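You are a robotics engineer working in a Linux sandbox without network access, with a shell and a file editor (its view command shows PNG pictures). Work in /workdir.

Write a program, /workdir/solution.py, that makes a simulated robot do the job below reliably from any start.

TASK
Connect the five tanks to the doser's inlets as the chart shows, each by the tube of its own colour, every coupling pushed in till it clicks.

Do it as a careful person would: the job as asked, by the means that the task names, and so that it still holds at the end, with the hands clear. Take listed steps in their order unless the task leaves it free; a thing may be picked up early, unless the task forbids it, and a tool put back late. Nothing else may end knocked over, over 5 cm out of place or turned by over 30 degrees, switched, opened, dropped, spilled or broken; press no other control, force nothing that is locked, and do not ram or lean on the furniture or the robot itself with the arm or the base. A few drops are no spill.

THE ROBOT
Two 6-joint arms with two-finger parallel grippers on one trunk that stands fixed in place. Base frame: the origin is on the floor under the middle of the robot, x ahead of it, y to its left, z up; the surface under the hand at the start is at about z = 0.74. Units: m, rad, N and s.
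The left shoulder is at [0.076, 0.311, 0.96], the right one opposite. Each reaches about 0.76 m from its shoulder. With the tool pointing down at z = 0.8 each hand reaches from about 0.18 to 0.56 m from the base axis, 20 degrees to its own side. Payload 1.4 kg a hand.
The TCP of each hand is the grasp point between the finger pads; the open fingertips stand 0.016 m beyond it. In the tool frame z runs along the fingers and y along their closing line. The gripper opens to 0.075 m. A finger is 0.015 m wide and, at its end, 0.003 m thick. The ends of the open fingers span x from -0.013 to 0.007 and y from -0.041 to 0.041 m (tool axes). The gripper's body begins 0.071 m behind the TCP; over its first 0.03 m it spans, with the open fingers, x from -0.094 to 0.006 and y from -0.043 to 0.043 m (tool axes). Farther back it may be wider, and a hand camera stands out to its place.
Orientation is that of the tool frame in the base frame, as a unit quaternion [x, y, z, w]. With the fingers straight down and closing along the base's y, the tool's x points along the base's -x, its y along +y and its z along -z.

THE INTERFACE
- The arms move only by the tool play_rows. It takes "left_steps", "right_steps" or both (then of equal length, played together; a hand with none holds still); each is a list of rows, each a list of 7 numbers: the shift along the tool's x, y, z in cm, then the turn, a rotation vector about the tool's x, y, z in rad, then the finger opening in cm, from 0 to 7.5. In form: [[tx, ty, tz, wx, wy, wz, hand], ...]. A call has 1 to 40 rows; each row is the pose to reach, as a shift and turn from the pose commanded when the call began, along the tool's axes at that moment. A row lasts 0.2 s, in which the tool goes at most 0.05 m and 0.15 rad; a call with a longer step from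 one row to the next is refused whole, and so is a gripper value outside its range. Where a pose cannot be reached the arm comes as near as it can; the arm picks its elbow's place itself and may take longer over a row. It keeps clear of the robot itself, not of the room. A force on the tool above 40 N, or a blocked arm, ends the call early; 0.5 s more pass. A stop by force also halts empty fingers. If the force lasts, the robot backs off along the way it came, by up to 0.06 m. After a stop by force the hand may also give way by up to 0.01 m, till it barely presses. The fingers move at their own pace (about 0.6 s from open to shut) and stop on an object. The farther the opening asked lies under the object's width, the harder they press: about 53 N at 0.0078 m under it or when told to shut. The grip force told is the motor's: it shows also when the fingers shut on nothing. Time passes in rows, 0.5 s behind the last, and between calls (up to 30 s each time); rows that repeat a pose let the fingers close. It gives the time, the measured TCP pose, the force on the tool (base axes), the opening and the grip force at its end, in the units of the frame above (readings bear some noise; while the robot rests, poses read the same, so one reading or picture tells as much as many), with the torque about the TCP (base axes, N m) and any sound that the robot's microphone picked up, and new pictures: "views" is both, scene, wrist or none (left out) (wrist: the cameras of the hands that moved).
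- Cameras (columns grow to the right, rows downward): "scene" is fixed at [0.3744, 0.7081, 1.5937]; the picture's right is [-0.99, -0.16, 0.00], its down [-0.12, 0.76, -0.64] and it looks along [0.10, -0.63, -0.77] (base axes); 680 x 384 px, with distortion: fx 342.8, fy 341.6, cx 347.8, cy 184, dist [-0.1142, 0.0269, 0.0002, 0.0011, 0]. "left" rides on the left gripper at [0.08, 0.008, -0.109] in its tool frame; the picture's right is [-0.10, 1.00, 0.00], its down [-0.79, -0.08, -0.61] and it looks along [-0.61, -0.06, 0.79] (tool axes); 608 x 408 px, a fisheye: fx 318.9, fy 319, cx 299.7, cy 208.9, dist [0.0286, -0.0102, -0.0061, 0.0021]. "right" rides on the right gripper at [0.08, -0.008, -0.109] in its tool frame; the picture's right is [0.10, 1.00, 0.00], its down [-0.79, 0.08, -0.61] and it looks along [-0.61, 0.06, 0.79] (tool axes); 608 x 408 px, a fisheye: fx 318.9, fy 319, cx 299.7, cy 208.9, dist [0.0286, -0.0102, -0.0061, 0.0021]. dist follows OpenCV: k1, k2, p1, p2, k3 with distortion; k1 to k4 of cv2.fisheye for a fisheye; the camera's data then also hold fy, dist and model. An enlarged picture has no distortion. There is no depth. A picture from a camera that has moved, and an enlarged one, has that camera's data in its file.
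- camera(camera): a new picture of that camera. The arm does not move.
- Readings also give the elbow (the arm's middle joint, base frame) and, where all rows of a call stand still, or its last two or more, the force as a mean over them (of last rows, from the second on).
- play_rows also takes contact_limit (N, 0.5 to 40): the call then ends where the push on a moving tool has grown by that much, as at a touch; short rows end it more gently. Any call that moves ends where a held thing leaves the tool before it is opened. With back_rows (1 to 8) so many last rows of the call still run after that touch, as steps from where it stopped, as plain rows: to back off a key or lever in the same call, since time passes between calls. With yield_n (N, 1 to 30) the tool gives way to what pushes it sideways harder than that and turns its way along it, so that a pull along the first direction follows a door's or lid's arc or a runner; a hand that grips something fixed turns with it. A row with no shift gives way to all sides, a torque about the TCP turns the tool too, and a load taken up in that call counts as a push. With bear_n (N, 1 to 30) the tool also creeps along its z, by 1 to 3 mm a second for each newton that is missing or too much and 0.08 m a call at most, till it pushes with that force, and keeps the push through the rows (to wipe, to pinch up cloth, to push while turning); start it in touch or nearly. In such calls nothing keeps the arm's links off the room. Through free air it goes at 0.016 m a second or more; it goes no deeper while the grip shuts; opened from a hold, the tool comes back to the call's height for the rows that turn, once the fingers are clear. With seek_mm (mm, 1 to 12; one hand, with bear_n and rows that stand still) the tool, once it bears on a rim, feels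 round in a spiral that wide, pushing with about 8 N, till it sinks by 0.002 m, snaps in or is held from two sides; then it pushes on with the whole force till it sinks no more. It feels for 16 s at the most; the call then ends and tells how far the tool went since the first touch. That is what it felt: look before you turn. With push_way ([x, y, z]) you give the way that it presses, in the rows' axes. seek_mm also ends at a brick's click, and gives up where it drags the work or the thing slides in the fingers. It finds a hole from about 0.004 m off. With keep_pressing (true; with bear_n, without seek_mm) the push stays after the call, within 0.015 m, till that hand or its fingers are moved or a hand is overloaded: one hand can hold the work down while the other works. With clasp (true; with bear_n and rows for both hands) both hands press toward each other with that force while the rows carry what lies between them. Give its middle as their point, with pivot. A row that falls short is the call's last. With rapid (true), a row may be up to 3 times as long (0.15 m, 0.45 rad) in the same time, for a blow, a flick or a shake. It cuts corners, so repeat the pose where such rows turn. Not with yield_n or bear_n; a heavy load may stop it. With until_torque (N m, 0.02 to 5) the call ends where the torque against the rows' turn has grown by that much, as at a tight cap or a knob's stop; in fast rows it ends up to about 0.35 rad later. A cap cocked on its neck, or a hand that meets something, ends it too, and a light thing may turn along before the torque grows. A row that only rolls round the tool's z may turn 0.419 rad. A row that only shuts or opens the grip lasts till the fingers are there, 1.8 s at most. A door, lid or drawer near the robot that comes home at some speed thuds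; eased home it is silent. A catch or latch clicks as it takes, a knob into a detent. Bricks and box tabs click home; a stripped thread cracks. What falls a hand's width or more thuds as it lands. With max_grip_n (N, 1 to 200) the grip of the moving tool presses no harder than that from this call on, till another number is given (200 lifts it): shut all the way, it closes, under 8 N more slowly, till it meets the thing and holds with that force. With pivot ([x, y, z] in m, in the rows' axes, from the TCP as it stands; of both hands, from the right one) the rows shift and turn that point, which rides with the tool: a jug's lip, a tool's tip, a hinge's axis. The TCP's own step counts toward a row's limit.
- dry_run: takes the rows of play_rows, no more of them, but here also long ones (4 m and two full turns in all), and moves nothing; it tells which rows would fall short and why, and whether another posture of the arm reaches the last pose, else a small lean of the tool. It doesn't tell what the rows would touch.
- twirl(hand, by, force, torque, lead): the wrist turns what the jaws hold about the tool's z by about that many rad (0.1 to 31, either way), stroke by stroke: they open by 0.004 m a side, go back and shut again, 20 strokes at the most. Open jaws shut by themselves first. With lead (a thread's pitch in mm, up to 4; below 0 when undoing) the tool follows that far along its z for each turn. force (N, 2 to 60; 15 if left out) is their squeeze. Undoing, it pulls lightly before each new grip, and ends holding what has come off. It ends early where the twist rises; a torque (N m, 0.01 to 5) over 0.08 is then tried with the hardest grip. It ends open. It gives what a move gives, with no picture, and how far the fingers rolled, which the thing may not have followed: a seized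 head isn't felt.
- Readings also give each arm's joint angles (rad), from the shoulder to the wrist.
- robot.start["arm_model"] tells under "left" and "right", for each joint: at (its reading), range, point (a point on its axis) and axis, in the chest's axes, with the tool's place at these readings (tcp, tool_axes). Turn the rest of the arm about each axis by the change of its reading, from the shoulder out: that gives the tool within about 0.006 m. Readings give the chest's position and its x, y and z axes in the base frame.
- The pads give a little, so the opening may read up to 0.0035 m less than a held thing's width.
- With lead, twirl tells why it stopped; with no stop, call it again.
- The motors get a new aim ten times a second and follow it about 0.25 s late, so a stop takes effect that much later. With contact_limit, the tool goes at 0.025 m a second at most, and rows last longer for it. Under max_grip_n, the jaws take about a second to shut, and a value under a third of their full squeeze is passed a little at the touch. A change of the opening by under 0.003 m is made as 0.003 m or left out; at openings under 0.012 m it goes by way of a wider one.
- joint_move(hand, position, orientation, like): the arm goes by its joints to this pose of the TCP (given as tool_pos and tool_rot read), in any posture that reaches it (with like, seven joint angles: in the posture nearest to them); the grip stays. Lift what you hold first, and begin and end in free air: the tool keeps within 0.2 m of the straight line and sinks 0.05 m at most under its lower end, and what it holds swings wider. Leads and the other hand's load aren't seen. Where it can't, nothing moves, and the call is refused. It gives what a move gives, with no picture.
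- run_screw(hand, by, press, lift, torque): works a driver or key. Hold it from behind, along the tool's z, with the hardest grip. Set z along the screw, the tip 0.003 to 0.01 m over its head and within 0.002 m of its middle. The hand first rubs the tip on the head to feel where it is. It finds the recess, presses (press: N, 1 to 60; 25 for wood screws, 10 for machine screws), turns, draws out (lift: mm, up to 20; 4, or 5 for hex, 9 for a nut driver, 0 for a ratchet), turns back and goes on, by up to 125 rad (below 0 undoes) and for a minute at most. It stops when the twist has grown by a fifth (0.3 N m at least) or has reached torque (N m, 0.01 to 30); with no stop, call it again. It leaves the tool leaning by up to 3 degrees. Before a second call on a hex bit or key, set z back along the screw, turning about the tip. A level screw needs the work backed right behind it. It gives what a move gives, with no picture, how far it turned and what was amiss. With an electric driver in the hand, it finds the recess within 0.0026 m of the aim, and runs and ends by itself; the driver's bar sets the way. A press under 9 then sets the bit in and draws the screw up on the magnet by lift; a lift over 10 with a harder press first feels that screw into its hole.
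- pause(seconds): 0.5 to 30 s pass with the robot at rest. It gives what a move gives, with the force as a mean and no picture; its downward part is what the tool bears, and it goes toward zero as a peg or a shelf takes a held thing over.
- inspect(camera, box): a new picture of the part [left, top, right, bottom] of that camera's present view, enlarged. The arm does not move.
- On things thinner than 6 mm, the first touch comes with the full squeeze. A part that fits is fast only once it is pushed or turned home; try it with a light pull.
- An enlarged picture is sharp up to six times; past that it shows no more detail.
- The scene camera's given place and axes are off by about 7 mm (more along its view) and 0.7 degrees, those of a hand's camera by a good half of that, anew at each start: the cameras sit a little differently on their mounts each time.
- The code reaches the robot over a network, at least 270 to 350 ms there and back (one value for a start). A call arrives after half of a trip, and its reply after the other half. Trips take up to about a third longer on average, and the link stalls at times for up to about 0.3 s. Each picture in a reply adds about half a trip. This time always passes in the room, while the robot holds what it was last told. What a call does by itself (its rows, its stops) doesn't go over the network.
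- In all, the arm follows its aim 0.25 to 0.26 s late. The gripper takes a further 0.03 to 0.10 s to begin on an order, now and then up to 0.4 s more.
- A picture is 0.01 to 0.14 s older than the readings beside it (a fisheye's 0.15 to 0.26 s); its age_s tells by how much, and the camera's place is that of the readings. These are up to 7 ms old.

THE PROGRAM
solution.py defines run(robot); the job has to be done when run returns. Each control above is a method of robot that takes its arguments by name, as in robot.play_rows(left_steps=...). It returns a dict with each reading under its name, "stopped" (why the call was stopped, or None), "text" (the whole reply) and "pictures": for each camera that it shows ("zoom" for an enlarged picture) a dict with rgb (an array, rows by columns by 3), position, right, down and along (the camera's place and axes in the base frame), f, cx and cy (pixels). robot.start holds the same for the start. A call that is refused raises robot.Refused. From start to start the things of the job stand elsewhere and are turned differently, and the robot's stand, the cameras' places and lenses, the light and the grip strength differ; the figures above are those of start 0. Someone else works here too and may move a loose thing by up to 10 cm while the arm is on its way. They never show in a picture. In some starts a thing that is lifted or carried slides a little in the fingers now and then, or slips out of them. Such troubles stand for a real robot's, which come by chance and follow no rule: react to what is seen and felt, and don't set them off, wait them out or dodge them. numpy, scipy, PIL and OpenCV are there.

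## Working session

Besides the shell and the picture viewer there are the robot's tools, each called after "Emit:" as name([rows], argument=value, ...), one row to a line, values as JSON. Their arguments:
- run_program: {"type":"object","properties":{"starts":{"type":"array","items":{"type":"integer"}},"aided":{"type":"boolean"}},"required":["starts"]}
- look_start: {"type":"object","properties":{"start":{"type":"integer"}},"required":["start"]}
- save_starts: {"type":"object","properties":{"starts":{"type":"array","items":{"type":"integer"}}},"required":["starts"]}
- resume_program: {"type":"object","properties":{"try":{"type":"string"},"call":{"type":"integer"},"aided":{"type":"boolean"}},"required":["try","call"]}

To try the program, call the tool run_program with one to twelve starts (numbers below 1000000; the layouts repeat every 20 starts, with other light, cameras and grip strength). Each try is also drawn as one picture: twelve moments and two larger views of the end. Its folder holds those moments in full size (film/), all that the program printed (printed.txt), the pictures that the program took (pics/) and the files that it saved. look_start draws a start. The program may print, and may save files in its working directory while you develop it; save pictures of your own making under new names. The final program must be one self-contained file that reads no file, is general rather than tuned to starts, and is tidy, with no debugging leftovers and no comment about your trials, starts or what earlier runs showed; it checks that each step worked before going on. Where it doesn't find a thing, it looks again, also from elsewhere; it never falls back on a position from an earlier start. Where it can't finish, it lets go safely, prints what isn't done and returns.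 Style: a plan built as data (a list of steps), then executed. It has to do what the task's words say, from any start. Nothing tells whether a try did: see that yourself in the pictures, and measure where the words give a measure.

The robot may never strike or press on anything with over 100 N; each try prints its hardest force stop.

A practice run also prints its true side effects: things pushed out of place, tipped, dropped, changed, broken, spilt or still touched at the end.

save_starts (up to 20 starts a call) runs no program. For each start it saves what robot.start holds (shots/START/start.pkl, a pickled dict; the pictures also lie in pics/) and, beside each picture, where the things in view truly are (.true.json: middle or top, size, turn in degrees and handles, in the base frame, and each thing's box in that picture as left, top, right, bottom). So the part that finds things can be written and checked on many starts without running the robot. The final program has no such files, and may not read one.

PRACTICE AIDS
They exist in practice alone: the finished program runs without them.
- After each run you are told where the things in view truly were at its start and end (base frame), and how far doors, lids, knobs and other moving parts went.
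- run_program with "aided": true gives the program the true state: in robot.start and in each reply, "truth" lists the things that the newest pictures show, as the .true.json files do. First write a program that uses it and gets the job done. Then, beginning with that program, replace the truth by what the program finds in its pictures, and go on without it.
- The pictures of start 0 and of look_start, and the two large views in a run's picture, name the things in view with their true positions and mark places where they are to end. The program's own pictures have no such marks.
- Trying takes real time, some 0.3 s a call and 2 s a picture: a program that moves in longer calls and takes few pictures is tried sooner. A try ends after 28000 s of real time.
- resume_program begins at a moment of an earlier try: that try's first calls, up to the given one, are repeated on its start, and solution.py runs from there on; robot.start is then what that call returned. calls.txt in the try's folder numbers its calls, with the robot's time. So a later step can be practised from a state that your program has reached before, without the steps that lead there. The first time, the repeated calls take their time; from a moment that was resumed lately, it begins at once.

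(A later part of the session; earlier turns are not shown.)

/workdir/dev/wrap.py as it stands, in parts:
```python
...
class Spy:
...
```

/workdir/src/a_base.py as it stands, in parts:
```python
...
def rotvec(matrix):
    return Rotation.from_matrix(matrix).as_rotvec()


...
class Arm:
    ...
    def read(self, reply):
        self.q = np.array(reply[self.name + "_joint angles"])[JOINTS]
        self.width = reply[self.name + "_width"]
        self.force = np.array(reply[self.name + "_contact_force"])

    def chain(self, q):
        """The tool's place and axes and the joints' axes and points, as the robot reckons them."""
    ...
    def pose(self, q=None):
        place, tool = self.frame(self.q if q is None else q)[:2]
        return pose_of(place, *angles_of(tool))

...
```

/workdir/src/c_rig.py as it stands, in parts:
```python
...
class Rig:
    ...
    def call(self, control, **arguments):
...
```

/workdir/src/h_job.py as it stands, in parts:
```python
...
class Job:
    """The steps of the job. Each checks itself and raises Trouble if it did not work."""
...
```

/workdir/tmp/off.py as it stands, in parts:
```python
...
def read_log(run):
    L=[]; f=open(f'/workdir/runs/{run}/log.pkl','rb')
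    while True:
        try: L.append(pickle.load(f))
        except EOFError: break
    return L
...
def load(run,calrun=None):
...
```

```bash
cd /workdir && cat src/g_grasp.py src/h_job.py
```

```text
# ------------------------------------------------------------------ grasps

@dataclass
class Grasp:
    """A way to take one end of a tube from the table."""
    colour: str
    point: np.ndarray
    yaw: float
    reach: float = 0.0  # from the sleeve's middle along the tube
    flipped: bool = False  # the hand faces the tube's middle
    tilt: float = 0.0
    lean: float = 0.0
    opening: float = 0.034
    cost: float = 0.0

    @property
    def radius(self):
        return TUBE_RADIUS if self.reach else SLEEVE_RADIUS

    def pose(self, height=0.0):
        """The hand's pose with the open fingers that high over the table."""
        local = HELD if self.tilt else np.array([-0.002, 0, FINGERTIP - self.radius])
        yaw = (self.yaw + np.pi * self.flipped + np.pi) % (2 * np.pi) - np.pi
        pose = placing(local, self.point, yaw, self.tilt, self.lean)
        back = rot(Z * yaw) @ rot(X * self.lean) @ Z
        pose[:3] += back * (height + (self.opening / 2 + 0.003) * abs(np.tan(self.lean)))
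        return pose

    def clearance(self, arm, bench, margin=0.12):
        """How far the hand stays from solid things on its way down; below zero if it cannot go there."""
        poses = [self.pose(height) for height in (0, HOVER)]
        if not all(arm.reaches(pose, margin) for pose in poses):
            return -1.0
        return min(bench.clearance(hand_points(arm, pose, self.opening)) for pose in poses)


def side_gap(foreign, point, yaw, length=0.016):
    """How far to the side of a point the nearest foreign thing lies."""
    along, aside = ((foreign - point) @ rot(Z * yaw))[:, :2].T
    return np.abs(aside[np.abs(along) < length]).min(initial=0.05)


def best_grasp(arm, tube, table, failed):
    """The grasp of this hand's end with the most room, away from the spots where one has failed."""
    foreign, options = table.foreign(tube.colour), []
    for reach in (0.0, *np.arange(0.04, 0.21, 0.01)):
        point, yaw = tube.spot(arm.side, reach)
        grasp = Grasp(tube.colour, point, yaw, reach)
        point[2] = TABLE + grasp.radius
        room = side_gap(foreign, point, yaw) - grasp.radius
        grasp.opening = 2 * (grasp.radius + np.clip(room / 2 - 0.0015, 0.0035, 0.009))
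        grasp.cost = (15 * reach + (reach > 0) + 500 * max(0.012 - room, 0) + 1000 * max(0.006 - room, 0)
                      + 3 * sum(np.linalg.norm(point - spot) < 0.015 for spot in failed))
        for flipped, lean in itertools.product((False, True), (0, 10) if reach else (0, 10, 20)):
            away = -np.sign(np.sin(yaw)) * (-1 if flipped else 1)
            options.append(replace(grasp, flipped=flipped, lean=away * lean * DEG,
                                   cost=grasp.cost + 0.4 * flipped + 0.05 * lean))
        if not reach:
            options.append(replace(grasp, tilt=PLUG_TILT, cost=grasp.cost - 1))
    best = None
    for option in sorted(options, key=lambda option: option.cost):
        if best and option.cost >= best.cost:
            break
        clearance = option.clearance(arm, table.bench)
        option.cost += 200 * max(0.014 - clearance, 0)
        if clearance > 0.003 and not (best and best.cost < option.cost):
            best = option
    return best


def resting_place(arm, table):
    """A free spot where the held end can be put down and its sleeve taken again, ready for plugging."""
    bench, held, foreign, options = table.bench, arm.held, table.foreign(arm.held.colour), []
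    for back, out, turn in itertools.product(np.arange(0.07, 0.185, 0.01), np.arange(0.2, 0.56, 0.02), (0, 12)):
        point = np.array([bench.face - back, bench.middle + arm.side * out, TABLE + SLEEVE_RADIUS])
        yaw = arm.side * (90 - turn) * DEG
        room = min(side_gap(foreign, point, yaw, 0.035), side_gap(foreign, point - held.reach * heading(yaw), yaw))
        cost = 200 * max(0.035 - room, 0) + 4 * out + 12 * abs(back - 0.12) + 0.04 * turn
        if SIDE_LIMITS[0] < point[1] and point[1] - bench.middle < SIDE_LIMITS[1]:
            options.append((cost + 10 * max(0.34 - out, 0) * bool(bench.plugged), point, yaw))
    for _, point, yaw in sorted(options, key=lambda option: option[0]):
        again = Grasp(held.colour, point, yaw, tilt=PLUG_TILT)
        down = replace(held, point=point - held.reach * heading(yaw) + (held.radius - SLEEVE_RADIUS) * Z,
                       yaw=yaw, lean=0.0)
        inner = replace(again, point=point - 0.02 * heading(yaw), yaw=yaw + arm.side * 8 * DEG)
        if min(grasp.clearance(arm, bench) for grasp in (inner, again, down)) > 0.012:
            return down, again
    raise Trouble(f"there is no place to put the {held.colour} tube down")


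def carrying(arm, point, yaw):
    """The pose that holds the grasped point there, with the end turned as near to the yaw as the wrist allows."""
    for turn in sorted(np.arange(-90, 91, 10), key=abs):
        pose = replace(arm.held, point=point, yaw=yaw + turn * DEG, lean=0.0).pose()
        if arm.reaches(pose, 0.08):
            return pose
    return arm.nearest(replace(arm.held, point=point, yaw=yaw, lean=0.0).pose())


# ----------------------------------------------------------------- the job

class Job:
    """The steps of the job. Each checks itself and raises Trouble if it did not work."""

    def __init__(self, robot):
        self.rig = Rig(robot)
        self.arms = self.rig.arms
        self.bench = self.table = None
        self.failed = []

    @property
    def holding(self):
        return [arm for arm in self.arms if arm.held]

    def rise(self, arms, height):
        """Takes hands that are lower straight up and clear of the panels."""
        goals = {arm: arm.pose() for arm in arms if arm.pose()[2] < height - 0.01}
        for pose in goals.values():
            pose[[0, 2]] = min(pose[0], self.bench.face - 0.06), height
        if goals:
            self.rig.move({arm: arm.nearest(pose) for arm, pose in goals.items()})

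    def travel(self, goals):
        """Brings empty hands to their poses by way of the free air over the tubes."""
        self.rise(goals, 0.88)
        above = {arm: pose.copy() for arm, pose in goals.items()}
        for pose in above.values():
            pose[[0, 2]] = min(pose[0], self.bench.face - 0.10), max(pose[2], 0.88)
        self.rig.move({arm: arm.nearest(pose) for arm, pose in above.items()})
        self.rig.move(goals, 0.03)

    def find_sockets(self):
        self.bench, views = survey(self.rig)
        rack = self.bench.rows["rack"]
        shares = sum(label_colours(view, rack.sockets) for view in views if view.arm is self.arms[0])
        for number, index in zip(*linear_sum_assignment(-shares)):
            self.bench.numbers[list(COLOURS)[index], "rack"] = number

    def map_table(self):
        self.rise(self.arms, 0.9)
        views = []
        for arm in self.arms:
            arm.opening = 0.075
        for shift in (0.11, -0.11):
            self.rig.move({arm: arm.nearest(pose_of([self.bench.face - 0.14, self.bench.middle + shift + arm.side * 0.22,
                                                     0.97], 0, -2 * DEG)) for arm in self.arms})
            views += self.rig.look(self.arms)
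        self.table = TableMap(self.bench, views)

    def choose(self):
        """The grasps for the tube that is best taken next."""
        options = []
        for tube in self.table.tubes.values():
            grasps = {arm: best_grasp(arm, tube, self.table, self.failed) for arm in self.arms if arm.side in tube.loose}
            if all(grasps.values()):
                gap = self.bench.face - np.r_[tube.line[:100, 0], tube.line[-100:, 0]].max()
                cost = (sum(max(grasp.cost - 2, 0) for grasp in grasps.values()) + 3 * tube.covered
                        + 25 * min(gap, 0.08) - 20 * (len(grasps) == 1))
                options.append((cost, grasps))
        if not options:
            raise Trouble("no tube can be taken")
        return min(options, key=lambda option: option[0])[1]

    def take(self, grasps, stray=0.02):
        """Aims each hand at its end, which may lie that far from where it is expected, and grips it."""
        rig, expected = self.rig, {arm: grasp.point for arm, grasp in grasps.items()}
        self.failed += expected.values()
        for arm, grasp in grasps.items():
            arm.opening = grasp.opening
        self.travel({arm: grasp.pose(HOVER) for arm, grasp in grasps.items()})
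        for size, height in ((0.05 + 2 * stray, HOVER), (0.07, 0.02)):
            for arm, grasp in grasps.items():
                sight = sight_tube if grasp.reach else sight_sleeve
                grasp.point, grasp.yaw = sight(rig.zoom(arm, grasp.point, size), grasp.colour, grasp.point, grasp.yaw, size)
                if np.linalg.norm(grasp.point - expected[arm]) > stray or grasp.clearance(arm, self.bench, 0) < -0.002:
                    raise Trouble(f"the {grasp.colour} tube has moved")
            rig.move({arm: grasp.pose(height) for arm, grasp in grasps.items()}, 0.02)
            rig.settle({arm: grasp.pose(height) for arm, grasp in grasps.items()}, 0.0015, 2)
        rig.move({arm: grasp.pose(-0.007) for arm, grasp in grasps.items()}, 0.006)
        rig.grip({arm: 0.0 for arm in grasps})
        for arm, grasp in grasps.items():
            arm.held = grasp
        self.check_hold()
        rig.move({arm: grasp.pose(0.02) for arm, grasp in grasps.items()}, 0.015)
        self.check_hold()
        del self.failed[-len(grasps):]

    def check_hold(self):
        for arm in self.holding:
            if not -0.0038 < arm.width - 2 * arm.held.radius < 0.001:
                raise Trouble(f"the {arm.name} hand does not hold the {arm.held.colour} tube")

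    def span(self):
        """The length of the tube between the two hands."""
        return TUBE_LENGTH - sum(arm.held.reach for arm in self.holding)

    def lift(self):
        """Takes the tube up and back, so that whatever lies on it slides off."""
        middle = np.mean([arm.held.point[1] for arm in self.holding])
        for back, height, share, yaw in ((0.11, 0.81, 0.93, 90), (0.15, 0.95, 0.88, 70), (0.24, 0.98, 0.85, 60)):
            self.rig.move({arm: carrying(arm, np.array([min(arm.held.point[0], self.bench.face - back),
                                                        middle + arm.side * share * self.span() / 2, height]),
                                         arm.side * yaw * DEG) for arm in self.holding}, 0.02)
            self.check_hold()

    def regrasp(self, arm):
        """Puts one end down, with the other hand following, and takes its sleeve ready for plugging."""
        rig, other = self.rig, self.rig.other(arm)
        down, again = resting_place(arm, self.table)
        for height in (0.15, 0.03):
            goals = {arm: down.pose(height)}
            if other.held:
                point = down.point - 0.92 * self.span() * heading(down.yaw)
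                goals[other] = carrying(other, np.r_[point[:2], TABLE + 0.08 + 0.6 * height], down.yaw - arm.side * np.pi)
            rig.move(goals, 0.025)
        self.check_hold()
        rig.move({arm: down.pose(-0.003)}, 0.008)
        rig.grip({arm: down.opening + 0.004})
        arm.held = None
        rig.move({arm: down.pose(HOVER)}, 0.02)
        self.take({arm: again}, 0.06)

    def ready(self, arm, back, height, tip=None, tilt=PLUG_TILT):
        """The pose that holds the stem's tip that far before its socket and that high over it."""
        row = self.bench.rows[ROW_OF[arm.name]]
        point = self.bench.socket(arm.held.colour, row.kind) - back * row.inward + height * Z
        return placing(HELD, point - (SLEEVE_HALF + STEM) * row.inward, row.yaw, tilt)

    def present(self):
        """Turns both ends to their sockets, high enough for the loop to clear the table."""
        goals = {arm: arm.pose() for arm in self.holding}
        for pose in goals.values():
            pose[2] = max(pose[2], 0.90)
        self.rig.move({arm: arm.nearest(pose) for arm, pose in goals.items()}, 0.025)
        for back, height in ((0.03, 0.15), (0.03, 0.0)):
            self.rig.move({arm: self.ready(arm, back, height) for arm in self.holding}, 0.025)
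            self.check_hold()

    def press(self, arm, tip, point, tilt, forces, afresh):
        """Presses the stem's tip at a point with one force after another; afresh, it first draws back and comes in
        straight. Each joint is commanded as far beyond its place as friction and the force hold it back."""
        row = self.bench.rows[ROW_OF[arm.name]]
        goal = arm.solve(placing(tip, point, row.yaw, tilt), arm.q)
        slope = arm.jacobian(goal, point)
        advance, bend = np.linalg.solve(slope, np.r_[row.inward, 0, 0, 0]), slope[:3].T @ row.inward / STIFFNESS
        lead = 0.7 * FRICTION * np.where(advance < 0, -1, 1)
        stops = [goal + lead + bend * force for force in forces]
        if afresh:
            stops[:0] = [goal - 0.013 * advance - 2 * lead] * 2 + list(goal + lead - np.outer([9, 6, 3, 0, 0], advance) / 1000)
        path = [arm.command]
        for stop in stops:
            path += list(np.linspace(path[-1], stop, 2 + int(np.abs(stop - path[-1]).sum() / 0.13))[1:])
        return "snap" in self.rig.play({arm: path[1:]})["text"]

    def enter(self, arm):
        """Gets the stem's tip into its hole. A touch on the face under the hole shows where both are, and each
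        touch after that makes up for the miss of the one before. Gives the tip, the hole and the tilt."""
        rig, colour, row = self.rig, arm.held.colour, self.bench.rows[ROW_OF[arm.name]]
        hole = self.bench.socket(colour, row.kind)
        middle, axis = sight_held(rig.zoom(arm, arm.locate(HELD), 0.055), colour)
        tilt = np.clip(np.arctan2(axis[2], -axis[0]), PLUG_TILT - 2 * DEG, PLUG_TILT + 6 * DEG)
        tip, aim = middle + (SLEEVE_HALF + STEM) * axis, hole - DIP * Z + 0.003 * row.inward
        self.press(arm, tip, aim, tilt, TOUCH, True)
        hole = hole + row.inward * ((arm.locate(tip) - hole) @ row.inward)
        view = rig.zoom(arm, hole - DIP * Z / 2, 0.06)
        middle, axis = sight_held(view, colour)
        tip, hole = middle + (SLEEVE_HALF + STEM) * axis, sight_hole(view, row, hole)
        for aside, up in SEARCH:
            miss = hole + aside * row.leftward + up * Z - arm.locate(tip)
            aim = aim + miss + row.inward * ((hole - aim - miss) @ row.inward - 0.001)
            self.press(arm, tip, aim, tilt, TOUCH, True)
            if (arm.locate(tip) - hole) @ row.inward > 0.0025:
                return tip, aim, tilt
        raise Trouble(f"the {colour} coupling does not enter the {row.kind}")

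    def plug(self, arm):
        colour, kind = arm.held.colour, ROW_OF[arm.name]
        tip, aim, tilt = self.enter(arm)
        home = aim + 0.009 * self.bench.rows[kind].inward
        if not any(self.press(arm, tip, home, tilt, [TOUCH[-1], most, most, most, 0], False) for most in THRUSTS):
            raise Trouble(f"the {colour} coupling did not click into the {kind}")
        self.bench.plugged.add((colour, kind))
        self.rig.grip({arm: 0.026})
        arm.held = None
        away = arm.pose()
        away[:3] -= 0.05 * axes_of(away)[:, 2] - 0.02 * Z
        self.rig.move({arm: away}, 0.015)

    def plan_tube(self):
        grasps = self.choose()
        return [(self.take, grasps), (self.lift,),
                *[(self.regrasp, arm) for arm, grasp in grasps.items() if not grasp.tilt],
                (self.present,), *[(self.plug, arm) for arm in grasps]]
```

```bash
cd /workdir && cat dev/wrap.py dev/e12.py dev/e14.py mk.sh tmp/off.py tmp/film.py
```

```text
# ======== DEV WRAPPER
import pickle, time, traceback
np.set_printoptions(precision=1, suppress=True, linewidth=220)
class Spy:
    def __init__(s, robot):
        s.r = robot; s.start = robot.start; s.Refused = robot.Refused; s.n = 0; s.last = robot.start
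        s.f = open('log.pkl', 'wb'); s.put('start', {}, robot.start)
    def put(s, name, kw, r):
        r = dict(r); r['pictures'] = {k: dict(p, rgb=cv2.imencode('.jpg', p['rgb'], [cv2.IMWRITE_JPEG_QUALITY, 97, cv2.IMWRITE_JPEG_SAMPLING_FACTOR, cv2.IMWRITE_JPEG_SAMPLING_FACTOR_444])[1]) for k, p in r.get('pictures', {}).items()}
        pickle.dump((name, kw, r), s.f); s.f.flush()
    def __getattr__(s, name):
        def f(**kw):
            r = getattr(s.r, name)(**kw); s.n += 1; s.put(name, kw, r)
            if 'clock' in r: s.last = r
            if r.get('truth'): s.truth = r['truth']
            odd = [l[:170] for l in r['text'].split('\n') if not l.startswith(('left', 'right', 'chest', 'clock', 'stops so')) and 'of its own' not in l]
            if odd: say('!!', odd)
            return r
        return f
LOG = open('dev.txt', 'w')
def say(*a):
    print(f'[{SPY.n}]', *a, file=LOG, flush=True)
def keep(tag, obj):
    pickle.dump(obj, open(f'{tag}.pkl', 'wb'))
import os
def spy_on(owner, name, show):
    f = getattr(owner, name) if owner else globals()[name]
    def g(*a, **k):
        try: r = f(*a, **k)
        except Trouble as e:
            say(name, 'TROUBLE', e); raise
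        t = show(r, *a, **k)
        if t is not None: say(name, *t)
        return r
    setattr(owner, name, g) if owner else globals().__setitem__(name, g)
def tr(colour, near):
    c = [t for t in getattr(SPY, 'truth', []) if t['name'] == colour + ' coupling']
    if not c: return None
    t = min(c, key=lambda t: np.linalg.norm(np.array(t['centre']) - near))
    return (np.array(t['centre']) * 1000).astype(int).tolist(), t['yaw'], t['tilt']
def gs(g): return f'{g.colour} {(g.point[:2]*1000).astype(int)} yaw {g.yaw/DEG:.0f} reach {g.reach*100:.0f} {"F" if g.flipped else ""} t{g.tilt/DEG:.0f} l{g.lean/DEG:.0f} o{g.opening*1000:.0f} c{g.cost:.1f}'
spy_on(None, 'sight_sleeve', lambda r, v, c, p, y, s: (v.arm.name[0], r[0] * 1000, round(r[1] / DEG), 'true', tr(c, r[0])))
spy_on(None, 'sight_tube', lambda r, v, c, p, y, s: (v.arm.name[0], (r[0] - p) * 1000, round((r[1] - y) / DEG)))
spy_on(None, 'sight_held', lambda r, v, c: (r[0] * 1000, 'tilt %.1f yaw %.1f' % (np.arctan2(r[1][2], -r[1][0]) / DEG, r[1][1] / DEG), 'at', (v.tcp + v.tool @ (r[0] + 0.003 * r[1])) * 1000, 'true', tr(c, v.tcp)))
spy_on(None, 'sight_hole', lambda r, v, row, s: (r * 1000,))
spy_on(None, 'resting_place', lambda r, a, t: (gs(r[1]),))
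spy_on(Job, 'choose', lambda r, j: ([gs(g) for g in r.values()], {c: (t.covered, len(t.line)) for c, t in j.table.tubes.items()}))
spy_on(Rig, 'grip', lambda r, rig, o: ([(a.name[0], a.width, a.pose()[:3] * 1000, round(a.pose()[4] / DEG, 1)) for a in o],) if 0.0 in o.values() else None)
spy_on(Job, 'press', lambda r, j, a, tip, p, t, F, af: (max(F), r, 'aim', p * 1000, 'at', a.locate(tip) * 1000, a.force))
def save_cal(j):
    keep('cal', ([a.error for a in j.arms], {k: r.values for k, r in j.bench.rows.items()}, [a.balance for a in j.arms], [a.hidden for a in j.arms]))
    say([r.values * [1000, 1000, 1000, 57.3] for r in j.bench.rows.values()])
    for a in j.arms: say(a.error * np.r_[[57.3] * 6, [1000] * 3, 57.3, 57.3, [1000] * 3, [57.3] * 3])
spy_on(Job, 'find_sockets', lambda r, j: save_cal(j))
def shot(tag=''):
    r = SPY.r.camera(camera='scene'); SPY.n += 1; SPY.put('camera', {'tag': tag}, r)
import sys, types, zlib, copy
def register():
    m = types.ModuleType(__name__); m.__dict__.update(globals()); sys.modules[__name__] = m
def snapshot(job, extra=None):
    register(); r = job.rig.robot; job.rig.robot = None; rgb = job.table and job.table.rgb
    if job.table: job.table.rgb = None
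    for a in job.arms: a.lens = dict(a.lens, rgb=np.zeros_like(a.lens['rgb']))
    open(f'state{SPY.n}.z', 'wb').write(zlib.compress(pickle.dumps((job, extra)), 1))
    job.rig.robot = r
    if job.table: job.table.rgb = rgb
def restore(run, n):
    register(); job, extra = pickle.loads(zlib.decompress(open(f'/workdir/runs/{run}/state{n}.z', 'rb').read()))
    job.rig.robot = SPY; SPY.n = n; save_cal(job)
    return job, extra
_mv = Rig.move
def run(robot):
    global SPY
    SPY = Spy(robot); job = Job(SPY)
    job.find_sockets()
    for c,n in dict(green=2,yellow=1,blue=4,red=5,purple=3).items(): job.bench.numbers[c,'doser']=n-1
    try:
        for k in range(5):
            job.map_table(); snapshot(job)
            for step,*args in job.plan_tube():
                say("==",step.__name__); step(*args); shot(step.__name__)
        job.map_table()
    except Trouble as e:
        say('END',e); print(e); shot('end')
def run(robot):
    global SPY
    SPY = Spy(robot); job,_ = restore('015_start5',69); rig=job.rig
    for arm in job.arms:
        tip,hole=job.aim(arm); row=job.bench.rows[ROW_OF[arm.name]]; tilt=arm.pose()[4]; inward=X
        for dy,dz in ((2,0),(3,0),(4,0),(5,0),(-3,0),(-4,0),(0,2),(0,3),(0,4),(0,-2),(0,-3),(0,-4),(0,-5)):
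            pose=placing(tip,hole+np.array([-6,dy,dz])/1000,0,tilt)
            rig.settle({arm:pose},0.0008,4); rig.look([arm]); e=(arm.locate(tip)-hole)*1000; t0=tr('yellow',hole)
            slope, start = arm.jacobian(arm.q, arm.locate(tip)), arm.command
            advance, bend = np.linalg.solve(slope, np.r_[inward, 0, 0, 0]), slope[:3].T @ inward / STIFFNESS
            rig.play({arm: [start + advance * (STANDOFF + d) + bend * f for d, f in [(-0.003, 0.7), (0, 1.5), (0.003, 2.5), (0.006, 3.5), (0.008, 5), (0.008, 7), (0.008, 7)]]})
            e1=(arm.locate(tip)-hole)*1000; F=arm.force
            rig.play({arm: [start + advance * (STANDOFF + d) + bend * f for d, f in [(0.008, 3), (0.003,0),(-0.002,-3),(-0.006,-5),(-0.008,-5),(-0.008,-2),(-0.008,0),(-0.008,0)]]})
            say(arm.name,dy,dz,'before',e,t0[0],'after',e1,F,'back',(arm.locate(tip)-hole)*1000)
#!/bin/bash
# build solution.py from src, with optional dev files appended
cd /workdir; cat src/*.py "$@" > solution.py; python -m py_compile solution.py && echo built
import pickle,sys,time,glob,os
for f in sorted(glob.glob('/workdir/src/*.py')): exec(compile(open(f).read(),f,'exec'))
np.set_printoptions(precision=1,suppress=True,linewidth=220)
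def read_log(run):
    L=[]; f=open(f'/workdir/runs/{run}/log.pkl','rb')
    while True:
        try: L.append(pickle.load(f))
        except EOFError: break
    return L
def pic(p): return dict(p,rgb=cv2.imdecode(p['rgb'],1))
def load(run,calrun=None):
    L=read_log(run); st=dict(read_log(calrun)[0][2] if calrun else L[0][2]); st['pictures']={k:pic(p) for k,p in st['pictures'].items()}
    arms=[Arm(h,st) for h in('left','right')]; bench=None
    c=f'/workdir/runs/{calrun or run}/cal.pkl'
    if os.path.exists(c):
        C=pickle.load(open(c,'rb'))
        for a,e,b,h in zip(arms,C[0],C[2],C[3]): a.error,a.balance,a.hidden=e,b,h
        rows={k:Row(k,v[:3]) for k,v in C[1].items()}
        for k in rows: rows[k].values=C[1][k]
        bench=Bench(rows)
    return L,arms,bench
def views_at(L,arms,n):
    k=n
    while 'clock' not in L[k][2]: k-=1
    for a in arms: a.read(L[k][2])
    name,kw,r=L[n]
    return [View(a,pic(r['pictures'][key])) for a in arms for key in (['zoom'] if kw.get('camera')==a.name and name=='inspect' else [a.name]) if key in r['pictures']]
def looks(L): return [n for n,(name,kw,r) in enumerate(L) if n and r['pictures']]
def save(name,rgb): cv2.imwrite('/workdir/tmp/'+name,np.clip(rgb,0,255).astype(np.uint8)[...,::-1])
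def draw_map(m):
    im=np.clip(m.rgb*1.1,0,255).astype(np.uint8).copy()
    for i,t in enumerate(m.tubes.values()):
        for c in m.cells(t.line)[::6]: im[c[0],c[1]]=0
        for sd in t.loose:
            p,y=t.spot(sd,0); cv2.line(im,*m.cells(np.array([p,p+0.04*heading(y)]))[:,::-1].tolist(),(0,0,0),1)
        cv2.putText(im,f'{t.colour[0]}{t.covered}:{len(t.line)}',(10+i*90,20),0,.6,(255,255,0),1)
    return im
exec(open('tmp/off.py').read())
# film.py run sel cols scale : sel = 'scene' or list of call numbers
run=sys.argv[1]; L=read_log(run); ims=[]; cols=int(sys.argv[3]); sc=float(sys.argv[4])
sel=sys.argv[2]
ns=[n for n,(nm,kw,r) in enumerate(L) if n and 'scene' in r['pictures']] if sel.startswith('scene') else list(map(int,sel.split(',')))
if ':' in sel: ns=ns[slice(*[int(v) if v else None for v in sel.split(':')[1:]])]
for n in ns:
    for k,p in L[n][2]['pictures'].items():
        im=pic(p)['rgb']
        im=im[70:384,215:470] if k=='scene' else im[::-1,::-1]
        if k=='scene': im=np.ascontiguousarray(np.rot90(im,-1)); f=sc*400/im.shape[1]
        else: f=sc*400/im.shape[1]
        im=cv2.resize(im,None,fx=f,fy=f,interpolation=cv2.INTER_CUBIC if f>1 else cv2.INTER_AREA); cv2.putText(im,f"{n} {L[n][1].get('tag','')}",(4,16),0,.55,(255,0,0),2); ims.append(im)
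H=max(i.shape[0] for i in ims);W=max(i.shape[1] for i in ims)
ims=[np.pad(i,((0,H-i.shape[0]),(0,W-i.shape[1]),(0,0))) for i in ims]
while len(ims)%cols: ims.append(ims[0]*0)
save('a.jpg',np.vstack([np.hstack(ims[r:r+cols]) for r in range(0,len(ims),cols)]))
```

```bash
cd /workdir && ls runs | tail; cat runs/017_start10/dev.txt | tail -60; sed -n 175,195p runs/017_start10/calls.txt | cut -c1-250
```

```text
013_start12
013_start14
013_start15
013_start16
014_start10
014_start5
015_start5
016_start5
017_start10
017_start5
[78] press 8 False aim [457.8 416.9 794.6] at [459.1 417.1 795.3] [-8.8  0.4 -0.3]
[79] press 8 False aim [457.8 416.2 790.9] at [460.2 415.3 792.3] [-7.8  0.3 -1.9]
[80] press 8 False aim [457.8 417.1 790.3] at [461.1 416.1 791.3] [-6.6 -0.7 -3.2]
[81] press 8 False aim [457.8 417.4 793.1] at [459.1 417.4 794.2] [-8.5 -0.2 -0.2]
[82] press 8 False aim [457.8 416.2 788.2] at [462.3 416.9 792. ] [-5.8 -0.4 -2.5]
[83] !! ['heard: snap']
[83] press 25 True aim [466.8 416.2 788.2] at [470.2 418.9 789.7] [-2.5 -0.1  3.3]
[86] == plug
[87] sight_held [-2.2  0.4 12.3] tilt 47.2 yaw 0.1 at [400.4  31.8 789.4] true ([396, 35, 788], 90.0, 90)
[88] press 8 False aim [460.6  32.7 777.9] at [462.4  31.7 778.9] [-7.8  0.8  0.3]
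[89] sight_held [-2.3  0.4 12.6] tilt 47.3 yaw 0.1 at [437.7  31.8 778.8] true ([430, 37, 777], 90.0, 90)
[89] sight_hole [462.4  30.1 791.5]
[90] press 8 False aim [461.4  31.2 790.5] at [464.4  29.4 792.5] [-7.7 -0.8 -0.7]
[91] press 8 False aim [461.4  31.9 789.6] at [466.2  29.1 791.8] [-5.7  0.8 -1.8]
[92] !! ['heard: snap']
[92] press 25 True aim [470.4  31.8 789.6] at [474.   31.2 790.8] [2.2 0.8 0. ]
[100] choose ['blue [279 385] yaw 90 reach 0  t47 l0 o33 c-1.0', 'blue [ 301 -197] yaw -86 reach 0  t0 l0 o33 c0.0'] {'red': (np.int64(0), 594), 'yellow': (np.int64(1), 591), 'blue': (np.int64(0), 588), 'purple': (np.int64(0), 593)}
[100] == take
[103] sight_sleeve l [271.5 386.9 750.4] 91 true ([274, 389, 748], 1.0, 90)
[104] sight_sleeve r [ 300.  -199.5  747.7] -88 true ([302, -197, 748], 3.0, 90)
[107] sight_sleeve l [271.4 387.1 750.5] 91 true ([274, 389, 748], 1.0, 90)
[108] sight_sleeve r [ 299.3 -199.3  747.5] -88 true ([302, -197, 748], 3.0, 90)
[113] grip [('l', 0.0132, array([266.7, 377. , 756.8]), np.float64(47.6)), ('r', 0.0134, array([ 293.3, -196.7,  755.5]), np.float64(-0.2))]
[115] == lift
[119] == regrasp
[119] resting_place blue [ 338 -391] yaw -90 reach 0  t47 l0 o34 c0.0
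[128] sight_sleeve r [ 340.8 -408.3  748.6] -88 true ([344, -403, 748], 2.0, 90)
[132] sight_sleeve r [ 341.1 -407.2  748.9] -88 true ([344, -403, 748], 2.0, 90)
[135] grip [('r', 0.0132, array([ 337. , -396.6,  754.7]), np.float64(47.3))]
[137] == present
[141] == plug
[142] sight_held [-2.1 -0.1 11.8] tilt 46.9 yaw 0.1 at [399.4 312.3 789.9] true ([399, 313, 788], -89.0, 90)
[143] press 8 False aim [462.1 313.5 777.9] at [456.9 313.3 773.7] [-8.   1.  -0.3]
[144] sight_held [-2.3 -0.2 12.2] tilt 46.9 yaw -0.2 at [432.4 313.2 774.1] true ([430, 314, 772], -89.0, 89)
[144] sight_hole [456.9 313.5 792.1]
[145] press 8 False aim [455.9 314.  796.4] at [458.  313.7 797.8] [-10.   -0.2   2.2]
[146] press 8 False aim [455.9 313.8 790.7] at [459.5 313.7 792.9] [-5.9  0.2 -2.2]
[147] press 25 False aim [464.9 313.8 790.7] at [466.  314.1 790.5] [-3.6 -1.1  2.7]
[148] !! ['heard: snap', 'stopped in row 10 (left hand): the arm was blocked; the commanded pose is now the measured one']
[148] press 29 True aim [464.9 313.8 790.7] at [466.5 313.7 790.4] [-3.2  0.4  1.9]
[151] == plug
[152] sight_held [-2.5  0.4 12.5] tilt 47.5 yaw 0.2 at [399.9 -67.5 790.9] true ([396, -64, 789], 90.0, 90)
[153] press 8 False aim [460.  -67.3 777.9] at [461.3 -66.  783.4] [-8.4 -1.8  0.5]
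[154] sight_held [-2.3  0.4 12.3] tilt 47.5 yaw 0.2 at [436.1 -65.9 783.2] true ([430, -61, 781], 91.0, 91)
[154] sight_hole [461.3 -70.1 791.7]
[155] press 8 False aim [460.2 -71.3 786.2] at [464.7 -70.5 791.5] [-6.4 -1.3 -0.8]
[156] !! ['heard: snap']
[156] press 25 True aim [469.2 -71.4 786.2] at [472.3 -68.3 790.2] [-1.9 -1.2  3.8]
[164] choose ['purple [322 517] yaw 90 reach 0  t47 l0 o33 c-1.0', 'purple [309 -66] yaw -91 reach 0 F t0 l-0 o33 c0.4'] {'red': (np.int64(1), 594), 'yellow': (np.int64(1), 598), 'purple': (np.int64(0), 591)}
[164] == take
[167] sight_sleeve l [316.3 516.7 748.5] 89 true ([317, 519, 748], -1.0, 90)
[168] sight_sleeve r [310.2 -64.6 746.6] -91 true ([311, -67, 748], -1.0, 90)
[172] sight_sleeve l [315.3 517.7 749.1] 89 true ([317, 519, 748], -1.0, 90)
[173] sight_sleeve r [309.7 -63.6 747.4] -91 true ([311, -67, 748], -1.0, 90)
[178] grip [('l', 0.0132, array([320.4, 508.2, 755. ]), np.float64(48.2)), ('r', 0.0137, array([307.2, -66.6, 755.6]), np.float64(-0.1))]
[180] == lift
[184] == regrasp
[184] resting_place purple [ 338 -391] yaw -90 reach 0  t47 l0 o34 c0.0
[192] sight_sleeve TROUBLE the purple coupling is not where it was
[192] END the purple coupling is not where it was
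175 337.6 s play_rows
176 338.9 s play_rows
177 341.1 s play_rows
178 343.1 s play_rows
179 344.7 s play_rows
180 345.1 s camera
181 346.8 s play_rows
182 349.0 s play_rows
183 351.0 s play_rows
184 351.4 s camera
185 353.6 s play_rows
186 354.7 s play_rows
187 356.5 s play_rows
188 358.4 s play_rows
189 360.0 s play_rows
190 366.4 s play_rows
191 368.0 s play_rows
192 368.4 s inspect
193 369.1 s camera
```

```bash
cd /workdir && cat > tmp/w1.py <<'E'
exec(open('tmp/off.py').read())
L,arms,bench=load('017_start10')
np.set_printoptions(precision=3)
for n in range(178,190):
    nm,kw,r=L[n]
    if 'clock' not in r: print(n,nm); continue
    for a in arms: a.read(r)
    print(n,nm,r['clock'],r['stopped'],{k:(len(v),np.round(v[-1],2).tolist()) for k,v in kw.items() if 'steps' in k})
    for a in arms: print('   ',a.name,a.q,a.pose()*[1,1,1,57.3,57.3,57.3],a.width,a.force)
print(L[185][2]['text'])
print(arms[0].range,arms[1].range)
E
python tmp/w1.py
```

```text
178 play_rows 343.1 None {'left_steps': (4, [0.0, 0.0, 0.0, 0.0, 0.0, 0.0, 0.0]), 'right_steps': (4, [0.0, 0.0, 0.0, 0.0, 0.0, 0.0, 0.0])}
    left [-0.414  0.51   2.433 -0.23   2.307  0.962] [ 0.32   0.508  0.755 89.325 48.242 -1.271] 0.0132 [-3.1 -2.8  7.7]
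    right [ 0.846  0.672  1.874  0.579  1.548 -0.712] [ 0.307 -0.067  0.756 89.164 -0.1    0.675] 0.0137 [-1.1 -1.8  4.3]
179 play_rows 344.7 None {'left_steps': (3, [-2.91, -0.27, -2.27, 0.0, -0.02, -0.01, 0.0]), 'right_steps': (3, [-0.31, -0.28, -3.62, 0.01, -0.01, 0.0, 0.0])}
    left [-0.415  0.41   2.429 -0.14   2.293  0.963] [ 0.324  0.508  0.778 89.082 47.918 -2.343] 0.0132 [ 0.7  0.  -2.2]
    right [ 0.846  0.618  1.859  0.639  1.55  -0.712] [ 0.309 -0.065  0.777 89.166  0.215  0.251] 0.0137 [ 0.4 -0.6 -0.8]
180 camera
181 play_rows 346.8 None {'left_steps': (3, [-1.66, 0.18, -4.4, -0.01, -0.0, -0.01, 0.0]), 'right_steps': (3, [-2.04, 0.25, -4.24, -0.0, -0.0, -0.01, 0.0])}
    left [-0.36   0.23   2.417  0.108  2.307  1.047] [ 0.323  0.489  0.819 89.526 47.222 -2.665] 0.0132 [ 0.  1. -1.]
    right [ 0.88   0.572  1.737  0.815  1.553 -0.698] [ 0.308 -0.048  0.82  90.311 -0.255  0.408] 0.0137 [-0.5 -1.  -2.2]
182 play_rows 349.0 None {'left_steps': (7, [-8.92, 2.17, -10.78, 0.26, 0.01, 0.24, 0.0]), 'right_steps': (7, [-1.61, 0.2, -13.99, 0.0, 0.0, -0.36, 0.0])}
    left [-0.394 -0.347  2.36   0.487  2.122  0.634] [ 0.304  0.474  0.957 69.979 47.845 -2.478] 0.0132 [ 0.2  0.3 -1. ]
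    right [ 0.929  0.424  1.381  1.312  1.553 -0.99 ] [  0.308  -0.033   0.96  109.851   0.082   0.121] 0.0137 [-0.6 -1.5 -0.8]
183 play_rows 351.0 None {'left_steps': (5, [1.99, 8.43, -4.66, 0.12, 0.01, 0.13, 0.0]), 'right_steps': (5, [-3.64, 8.56, -2.47, -0.02, 0.0, -0.17, 0.0])}
    left [-0.66  -0.808  2.499  0.663  1.836  0.281] [ 0.217  0.466  0.981 60.59  48.128 -2.214] 0.0132 [0.9 0.6 1. ]
    right [ 1.171  0.251  1.496  1.368  1.555 -0.93 ] [  0.219  -0.023   0.991 120.28   -0.008  -0.073] 0.0137 [ 1.2  2.1 -0.2]
184 camera
185 play_rows 353.6 None {'right_steps': (16, [38.67, 6.99, 7.35, 0.04, 0.03, 0.52, 0.0]), 'left_steps': (16, [18.43, -27.04, -10.93, -0.03, -0.02, 0.01, 0.0])}
    left [-0.66  -0.808  2.499  0.663  1.836  0.281] [ 0.217  0.466  0.981 60.59  48.128 -2.214] 0.0132 [0.5 0.  0.2]
    right [ 1.126  0.168  1.614  1.339  1.552 -0.942] [  0.221  -0.05    0.987 118.388  -0.06    0.312] 0.0137 [ 0.8  1.6 -0.2]
186 play_rows 354.7 None {'right_steps': (5, [-0.1, 1.1, 12.36, -0.02, -0.0, 0.0, 0.0]), 'left_steps': (5, [5.37, -0.42, 5.41, 0.0, -0.01, 0.0, 0.0])}
    left [-0.66  -0.808  2.499  0.663  1.836  0.281] [ 0.217  0.466  0.981 60.59  48.128 -2.214] 0.0132 [0.1 0.4 0.6]
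    right [ 1.124  0.162  1.712  1.248  1.557 -0.942] [  0.221  -0.053   0.964 118.274  -0.325   0.19 ] 0.0137 [0.5 1.7 1. ]
187 play_rows 356.5 None {'right_steps': (4, [0.06, 0.0, 3.24, 0.0, -0.0, -0.0, 0.0])}
    left [-0.66  -0.808  2.499  0.663  1.836  0.281] [ 0.217  0.466  0.981 60.59  48.128 -2.214] 0.0132 [1.3 0.6 0.7]
    right [ 1.124  0.161  1.819  1.122  1.557 -0.941] [  0.222  -0.052   0.937 118.214   0.349  -0.737] 0.0137 [0.4 0.2 1.1]
188 play_rows 358.4 None {'right_steps': (4, [0.0, 0.0, 0.0, 0.0, 0.0, 0.0, 3.7])}
    left [-0.661 -0.81   2.499  0.663  1.834  0.281] [ 0.217  0.466  0.981 60.563 48.203 -2.332] 0.0132 [ 0.9  1.  -0.3]
    right [ 1.126  0.161  1.82   1.122  1.559 -0.941] [  0.222  -0.052   0.937 118.329   0.222  -0.758] 0.0367 [ 0.8 -0.3  1.3]
189 play_rows 360.0 None {'right_steps': (3, [0.01, -0.71, -6.15, 0.02, 0.0, 0.0, 3.7])}
    left [-0.661 -0.81   2.499  0.663  1.834  0.281] [ 0.217  0.466  0.981 60.563 48.203 -2.332] 0.0132 [ 1.1 -0.9 -0.8]
    right [ 1.119  0.161  1.616  1.325  1.567 -0.946] [  0.227  -0.05    0.989 118.213  -0.118  -1.073] 0.0367 [ 0.4 -1.4 -1. ]
clock: 353.6
left_tool_pos: [0.2129, 0.4588, 0.9751]
left_tool_rot: [-0.46, 0.793, 0.192, 0.351]
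left_contact_force: [0.5, 0.0, 0.2]
left_torque: [0.02, -0.02, 0.01]
left_width: 0.0132
left_finger_force: 57.6
left_joint angles: [-0.66, -0.808, 0.0, 2.499, 0.663, 1.836, 0.281]
left_elbow: [-0.075, 0.1949, 1.142]
left hand out of reach, approached as far as the arm can: row 1 (row 1: the arm would meet the robot's body; short by 0.02 m and 0.017 rad)
right_tool_pos: [0.2165, -0.0472, 0.9862]
right_tool_rot: [0.859, -0.511, -0.01, -0.01]
right_contact_force: [0.8, 1.6, -0.2]
right_torque: [0.0, 0.0, 0.03]
right_width: 0.0137
right_finger_force: 57.3
right_joint angles: [1.126, 0.168, 0.0, 1.614, 1.339, 1.552, -0.942]
right_elbow: [0.0882, -0.242, 1.2202]
left joints allow a turn about the tool's z of: [0.0, -1.92]
right joints allow a turn about the tool's z of: [3.142, -1.047]
chest position: [-0.0001, 0.0001, 0.9601]
chest axes: [[1.0, 0.0, 0.0], [0.0, 1.0, 0.0], [0.0, 0.0, 1.0]]
stops so far: 1
[[-2.583  3.019]
 [-1.536  2.059]
 [ 0.035  3.054]
 [-1.536  1.536]
 [ 0.035  3.107]
 [-2.059  2.059]] [[-2.583  3.019]
 [-1.536  2.059]
 [ 0.035  3.054]
 [-1.536  1.536]
 [ 0.035  3.107]
 [-2.059  2.059]]
```

```bash
cd /workdir && sed -i "s/if not l.startswith(('left', 'right', 'chest', 'clock', 'stops so')) and 'of its own' not in l/if not l.startswith(('left_', 'right_', 'left joints', 'right joints', 'chest', 'clock', 'stops so')) and 'of its own' not in l/" dev/wrap.py && cat > dev/e15.py <<'E'
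def run(robot):
    global SPY
    SPY = Spy(robot); job = Job(SPY); rig=job.rig; arm=job.arms[0]
    np.set_printoptions(precision=3)
    def rows(path):
        place, tool = arm.chain(arm.command)[:2]
        return [np.r_[100 * (goal - place) @ tool, rotvec(tool.T @ axes), 7.5].tolist() for goal, axes, _, _ in map(arm.chain, path)]
    import re
    for q0 in (-1.5,-1.2,-0.9,-0.66,-0.4,-0.2,0,0.4):
        a=np.array([q0,0,2.0,0.8,1.7,0.0]); b=np.array([q0,-1.4,2.7,0.8,1.7,0.0])
        path=list(np.linspace(arm.command,a,9)[1:])+list(np.linspace(a,b,29)[1:])
        r=robot.dry_run(left_steps=rows(path)); t=r['text']
        m=re.search(r'row (\d+)',t); k=int(m.group(1))-1 if m else None
        print(q0,t[:200].replace('\n',' | '), None if k is None else (path[k],arm.chain(path[k])[3][2]))
    for q1,q2 in ((0.0,2.0),(0.5,1.8),(0.9,1.2),(0.3,2.4)):
        a=np.array([0,q1,q2,np.pi-q1-q2,1.57,0.0]); b=a.copy(); b[0]=2.0
        path=list(np.linspace(arm.command,a,9)[1:])+list(np.linspace(a,b,29)[1:])
        r=robot.dry_run(left_steps=rows(path)); t=r['text']
        m=re.search(r'row (\d+)',t); k=int(m.group(1))-1 if m else None
        print(q1,q2,t[:200].replace('\n',' | '), None if k is None else (path[k],arm.chain(path[k])[0],arm.chain(path[k])[3][2]))
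    for arm in job.arms:
        print(arm.q, arm.chain(arm.q)[0], robot.start[arm.name+'_tool_pos'])
        place,tool=arm.chain(arm.q)[:2]
        r=rig.call('joint_move',hand=arm.name,position=place.tolist(),orientation=Rotation.from_matrix(tool).as_quat().tolist(),like=np.insert(arm.q,2,0).tolist())
        print(r['clock'],arm.q,[l for l in r['text'].split('\n') if not l.startswith(('left_','right_','chest'))])
E
./mk.sh dev/wrap.py dev/e15.py
```

```text
built
```

Emit:
run_program(starts=[10])

```text
start 10: the program ran to its end; ended at 7 s after 14 calls; force stops 0; side effects: none; picture: runs/018_start10/film.png
truly, at the start (base frame, m): green tube middle [0.349, 0.027, 0.743]; green coupling middle [0.343, 0.32, 0.747], turned 1.0 degrees; green coupling middle [0.356, -0.266, 0.747], turned 1.0 degrees; yellow tube middle [0.423, 0.031, 0.743]; yellow coupling middle [0.423, 0.324, 0.747], turned 0.0 degrees; yellow coupling middle [0.424, -0.262, 0.747], turned 0.0 degrees; blue tube middle [0.288, 0.096, 0.743]; blue coupling middle [0.274, 0.389, 0.747], turned 3.0 degrees; blue coupling middle [0.302, -0.197, 0.747], turned 3.0 degrees; red tube middle [0.39, 0.125, 0.743]; red coupling middle [0.364, 0.417, 0.747], turned 5.0 degrees; red coupling middle [0.414, -0.167, 0.747], turned 4.0 degrees; purple tube middle [0.313, 0.226, 0.743]; purple coupling middle [0.317, 0.519, 0.747], turned -1.0 degrees; purple coupling middle [0.311, -0.067, 0.747], turned -1.0 degrees; filter column middle [0.338, -0.679, 0.782], turned -180.0 degrees
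truly, at the end (base frame, m): green tube middle [0.349, 0.027, 0.743]; green coupling middle [0.343, 0.32, 0.747], turned 1.0 degrees; green coupling middle [0.356, -0.266, 0.747], turned 1.0 degrees; yellow tube middle [0.423, 0.031, 0.743]; yellow coupling middle [0.423, 0.324, 0.747], turned 0.0 degrees; yellow coupling middle [0.424, -0.262, 0.747], turned 0.0 degrees; blue tube middle [0.288, 0.096, 0.743]; blue coupling middle [0.274, 0.389, 0.747], turned 3.0 degrees; blue coupling middle [0.302, -0.197, 0.747], turned 3.0 degrees; red tube middle [0.39, 0.125, 0.743]; red coupling middle [0.364, 0.417, 0.747], turned 5.0 degrees; red coupling middle [0.414, -0.167, 0.747], turned 4.0 degrees; purple tube middle [0.313, 0.226, 0.743]; purple coupling middle [0.317, 0.519, 0.747], turned -1.0 degrees; purple coupling middle [0.311, -0.067, 0.747], turned -1.0 degrees; filter column middle [0.338, -0.679, 0.782], turned -180.0 degrees
ay([-0.119,  0.224,  1.114]))
-0.2 left hand would fall short: row 27, 28, 29, 30, 31, 32, 33, 34, 35, 36 (row 27: the arm would meet the robot's body; short by 0.006 m and 0.035 rad; no clear posture reaches the last pose from here; i (array([-0.2  , -0.95 ,  2.475,  0.8  ,  1.7  ,  0.   ]), array([-0.131,  0.261,  1.114]))
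0 left hand would fall short: row 27, 28, 29, 30, 31, 32, 33, 34, 35, 36 (row 27: the arm would meet the robot's body; short by 0.006 m and 0.035 rad; no clear posture reaches the last pose from here; i (array([ 0.   , -0.95 ,  2.475,  0.8  ,  1.7  ,  0.   ]), array([-0.135,  0.3  ,  1.114]))
0.4 left hand would fall short: row 27, 28, 29, 30, 31, 32, 33, 34, 35, 36 (row 27: the arm would meet the robot's body; short by 0.006 m and 0.035 rad; no clear posture reaches the last pose from here; i (array([ 0.4  , -0.95 ,  2.475,  0.8  ,  1.7  ,  0.   ]), array([-0.119,  0.376,  1.114]))
0.0 2.0 left hand would fall short: row 31, 32, 33, 34, 35, 36 (row 31: the arm would meet the robot's body; short by 0.007 m and 0.035 rad; no clear posture reaches the last pose from here; it does with the  (array([1.643, 0.   , 2.   , 1.142, 1.57 , 0.   ]), array([0.044, 0.077, 0.936]), array([0.058, 0.28 , 1.224]))
0.5 1.8 left hand would fall short: row 24, 25, 26, 27, 28, 29, 30, 31, 32, 33, 34, 35, 36 (row 24: the arm would meet the robot's body; short by 0.019 m and 0.052 rad; no clear posture reaches the last pose  (array([1.143, 0.5  , 1.8  , 0.842, 1.57 , 0.   ]), array([0.195, 0.004, 0.833]), array([0.121, 0.167, 1.192]))
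0.9 1.2 left hand would fall short: row 25, 26, 27, 28, 29, 30, 31, 32, 33, 34, 35, 36 (row 25: the arm would meet the robot's body; short by 0.014 m and 0.035 rad; no clear posture reaches the last pose from (array([1.214, 0.9  , 1.2  , 1.042, 1.57 , 0.   ]), array([ 0.208, -0.098,  0.812]), array([0.139, 0.088, 1.124]))
0.3 2.4 left hand would fall short: row 20, 21, 22, 23, 24, 25, 26, 27, 28, 29, 30, 31, 32, 33, 34, 35, 36 (row 20: the arm would meet the robot's body; short by 0.018 m and 0.087 rad; no clear posture reache (array([0.857, 0.3  , 2.4  , 0.442, 1.57 , 0.   ]), array([0.199, 0.139, 0.776]), array([0.124, 0.226, 1.212]))
[0.143 0.061 1.564 1.513 1.562 0.141] [0.298 0.258 1.03 ] [0.2977, 0.2581, 1.0298]
5.8 [0.141 0.061 1.564 1.513 1.56  0.141] ['clock: 5.8']
[-0.005  0.466  1.63   1.035  1.566 -0.009] [ 0.399 -0.301  0.884] [0.3992, -0.3012, 0.8843]
6.9 [-0.005  0.466  1.63   1.035  1.566 -0.009] ['clock: 6.9']
```

```bash
cd /workdir && sed -e 's/left hand would fall short: row [0-9, ]*//' -e 's/; no clear.*(array/ (array/' runs/018_start10/printed.txt | head -9 | cut -c1-260
```

```text
-1.5 (row 27: the arm would meet the robot's body; short by 0.006 m and 0.035 rad (array([-1.5  , -0.95 ,  2.475,  0.8  ,  1.7  ,  0.   ]), array([0.046, 0.106, 1.114]))
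-1.2 (row 27: the arm would meet the robot's body; short by 0.006 m and 0.035 rad (array([-1.2  , -0.95 ,  2.475,  0.8  ,  1.7  ,  0.   ]), array([-0.011,  0.119,  1.114]))
-0.9 (row 27: the arm would meet the robot's body; short by 0.006 m and 0.035 rad (array([-0.9  , -0.95 ,  2.475,  0.8  ,  1.7  ,  0.   ]), array([-0.061,  0.148,  1.114]))
-0.66 (row 27: the arm would meet the robot's body; short by 0.006 m and 0.035 rad (array([-0.66 , -0.95 ,  2.475,  0.8  ,  1.7  ,  0.   ]), array([-0.094,  0.181,  1.114]))
-0.4 (row 27: the arm would meet the robot's body; short by 0.006 m and 0.035 rad (array([-0.4  , -0.95 ,  2.475,  0.8  ,  1.7  ,  0.   ]), array([-0.119,  0.224,  1.114]))
-0.2 (row 27: the arm would meet the robot's body; short by 0.006 m and 0.035 rad (array([-0.2  , -0.95 ,  2.475,  0.8  ,  1.7  ,  0.   ]), array([-0.131,  0.261,  1.114]))
0 (row 27: the arm would meet the robot's body; short by 0.006 m and 0.035 rad (array([ 0.   , -0.95 ,  2.475,  0.8  ,  1.7  ,  0.   ]), array([-0.135,  0.3  ,  1.114]))
0.4 (row 27: the arm would meet the robot's body; short by 0.006 m and 0.035 rad (array([ 0.4  , -0.95 ,  2.475,  0.8  ,  1.7  ,  0.   ]), array([-0.119,  0.376,  1.114]))
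0.0 2.0 (row 31: the arm would meet the robot's body; short by 0.007 m and 0.035 rad (array([1.643, 0.   , 2.   , 1.142, 1.57 , 0.   ]), array([0.044, 0.077, 0.936]), array([0.058, 0.28 , 1.224]))
```

```bash
cd /workdir && cat > tmp/w2.py <<'E'
exec(open('tmp/off.py').read())
np.set_printoptions(precision=2)
for d in sorted(glob.glob('runs/01[0-7]*')):
    run=d[5:]
    if not os.path.exists(d+'/log.pkl'): continue
    L=read_log(run); m=0
    for n,(nm,kw,r) in enumerate(L):
        for l in r.get('text','').split('\n'):
            if 'out of reach' in l: 
                h=l.split()[0]; print(run,n,l[l.find('('):][:90],h,r[h+'_joint angles'],r[h+'_tool_pos'])
        if 'clock' in r:
            for h in('left','right'):
                if r[h+'_joint angles'][1]<m: m=r[h+'_joint angles'][1]; w=(n,h,r[h+'_joint angles'])
    if m<0: print(run,'min q1',w)
E
python tmp/w2.py | cut -c1-220
```

```text
Traceback (most recent call last):
  File "/workdir/tmp/w2.py", line 7, in <module>
    for n,(nm,kw,r) in enumerate(L):
          ^^^^^^^^^
ValueError: too many values to unpack (expected 3)
```

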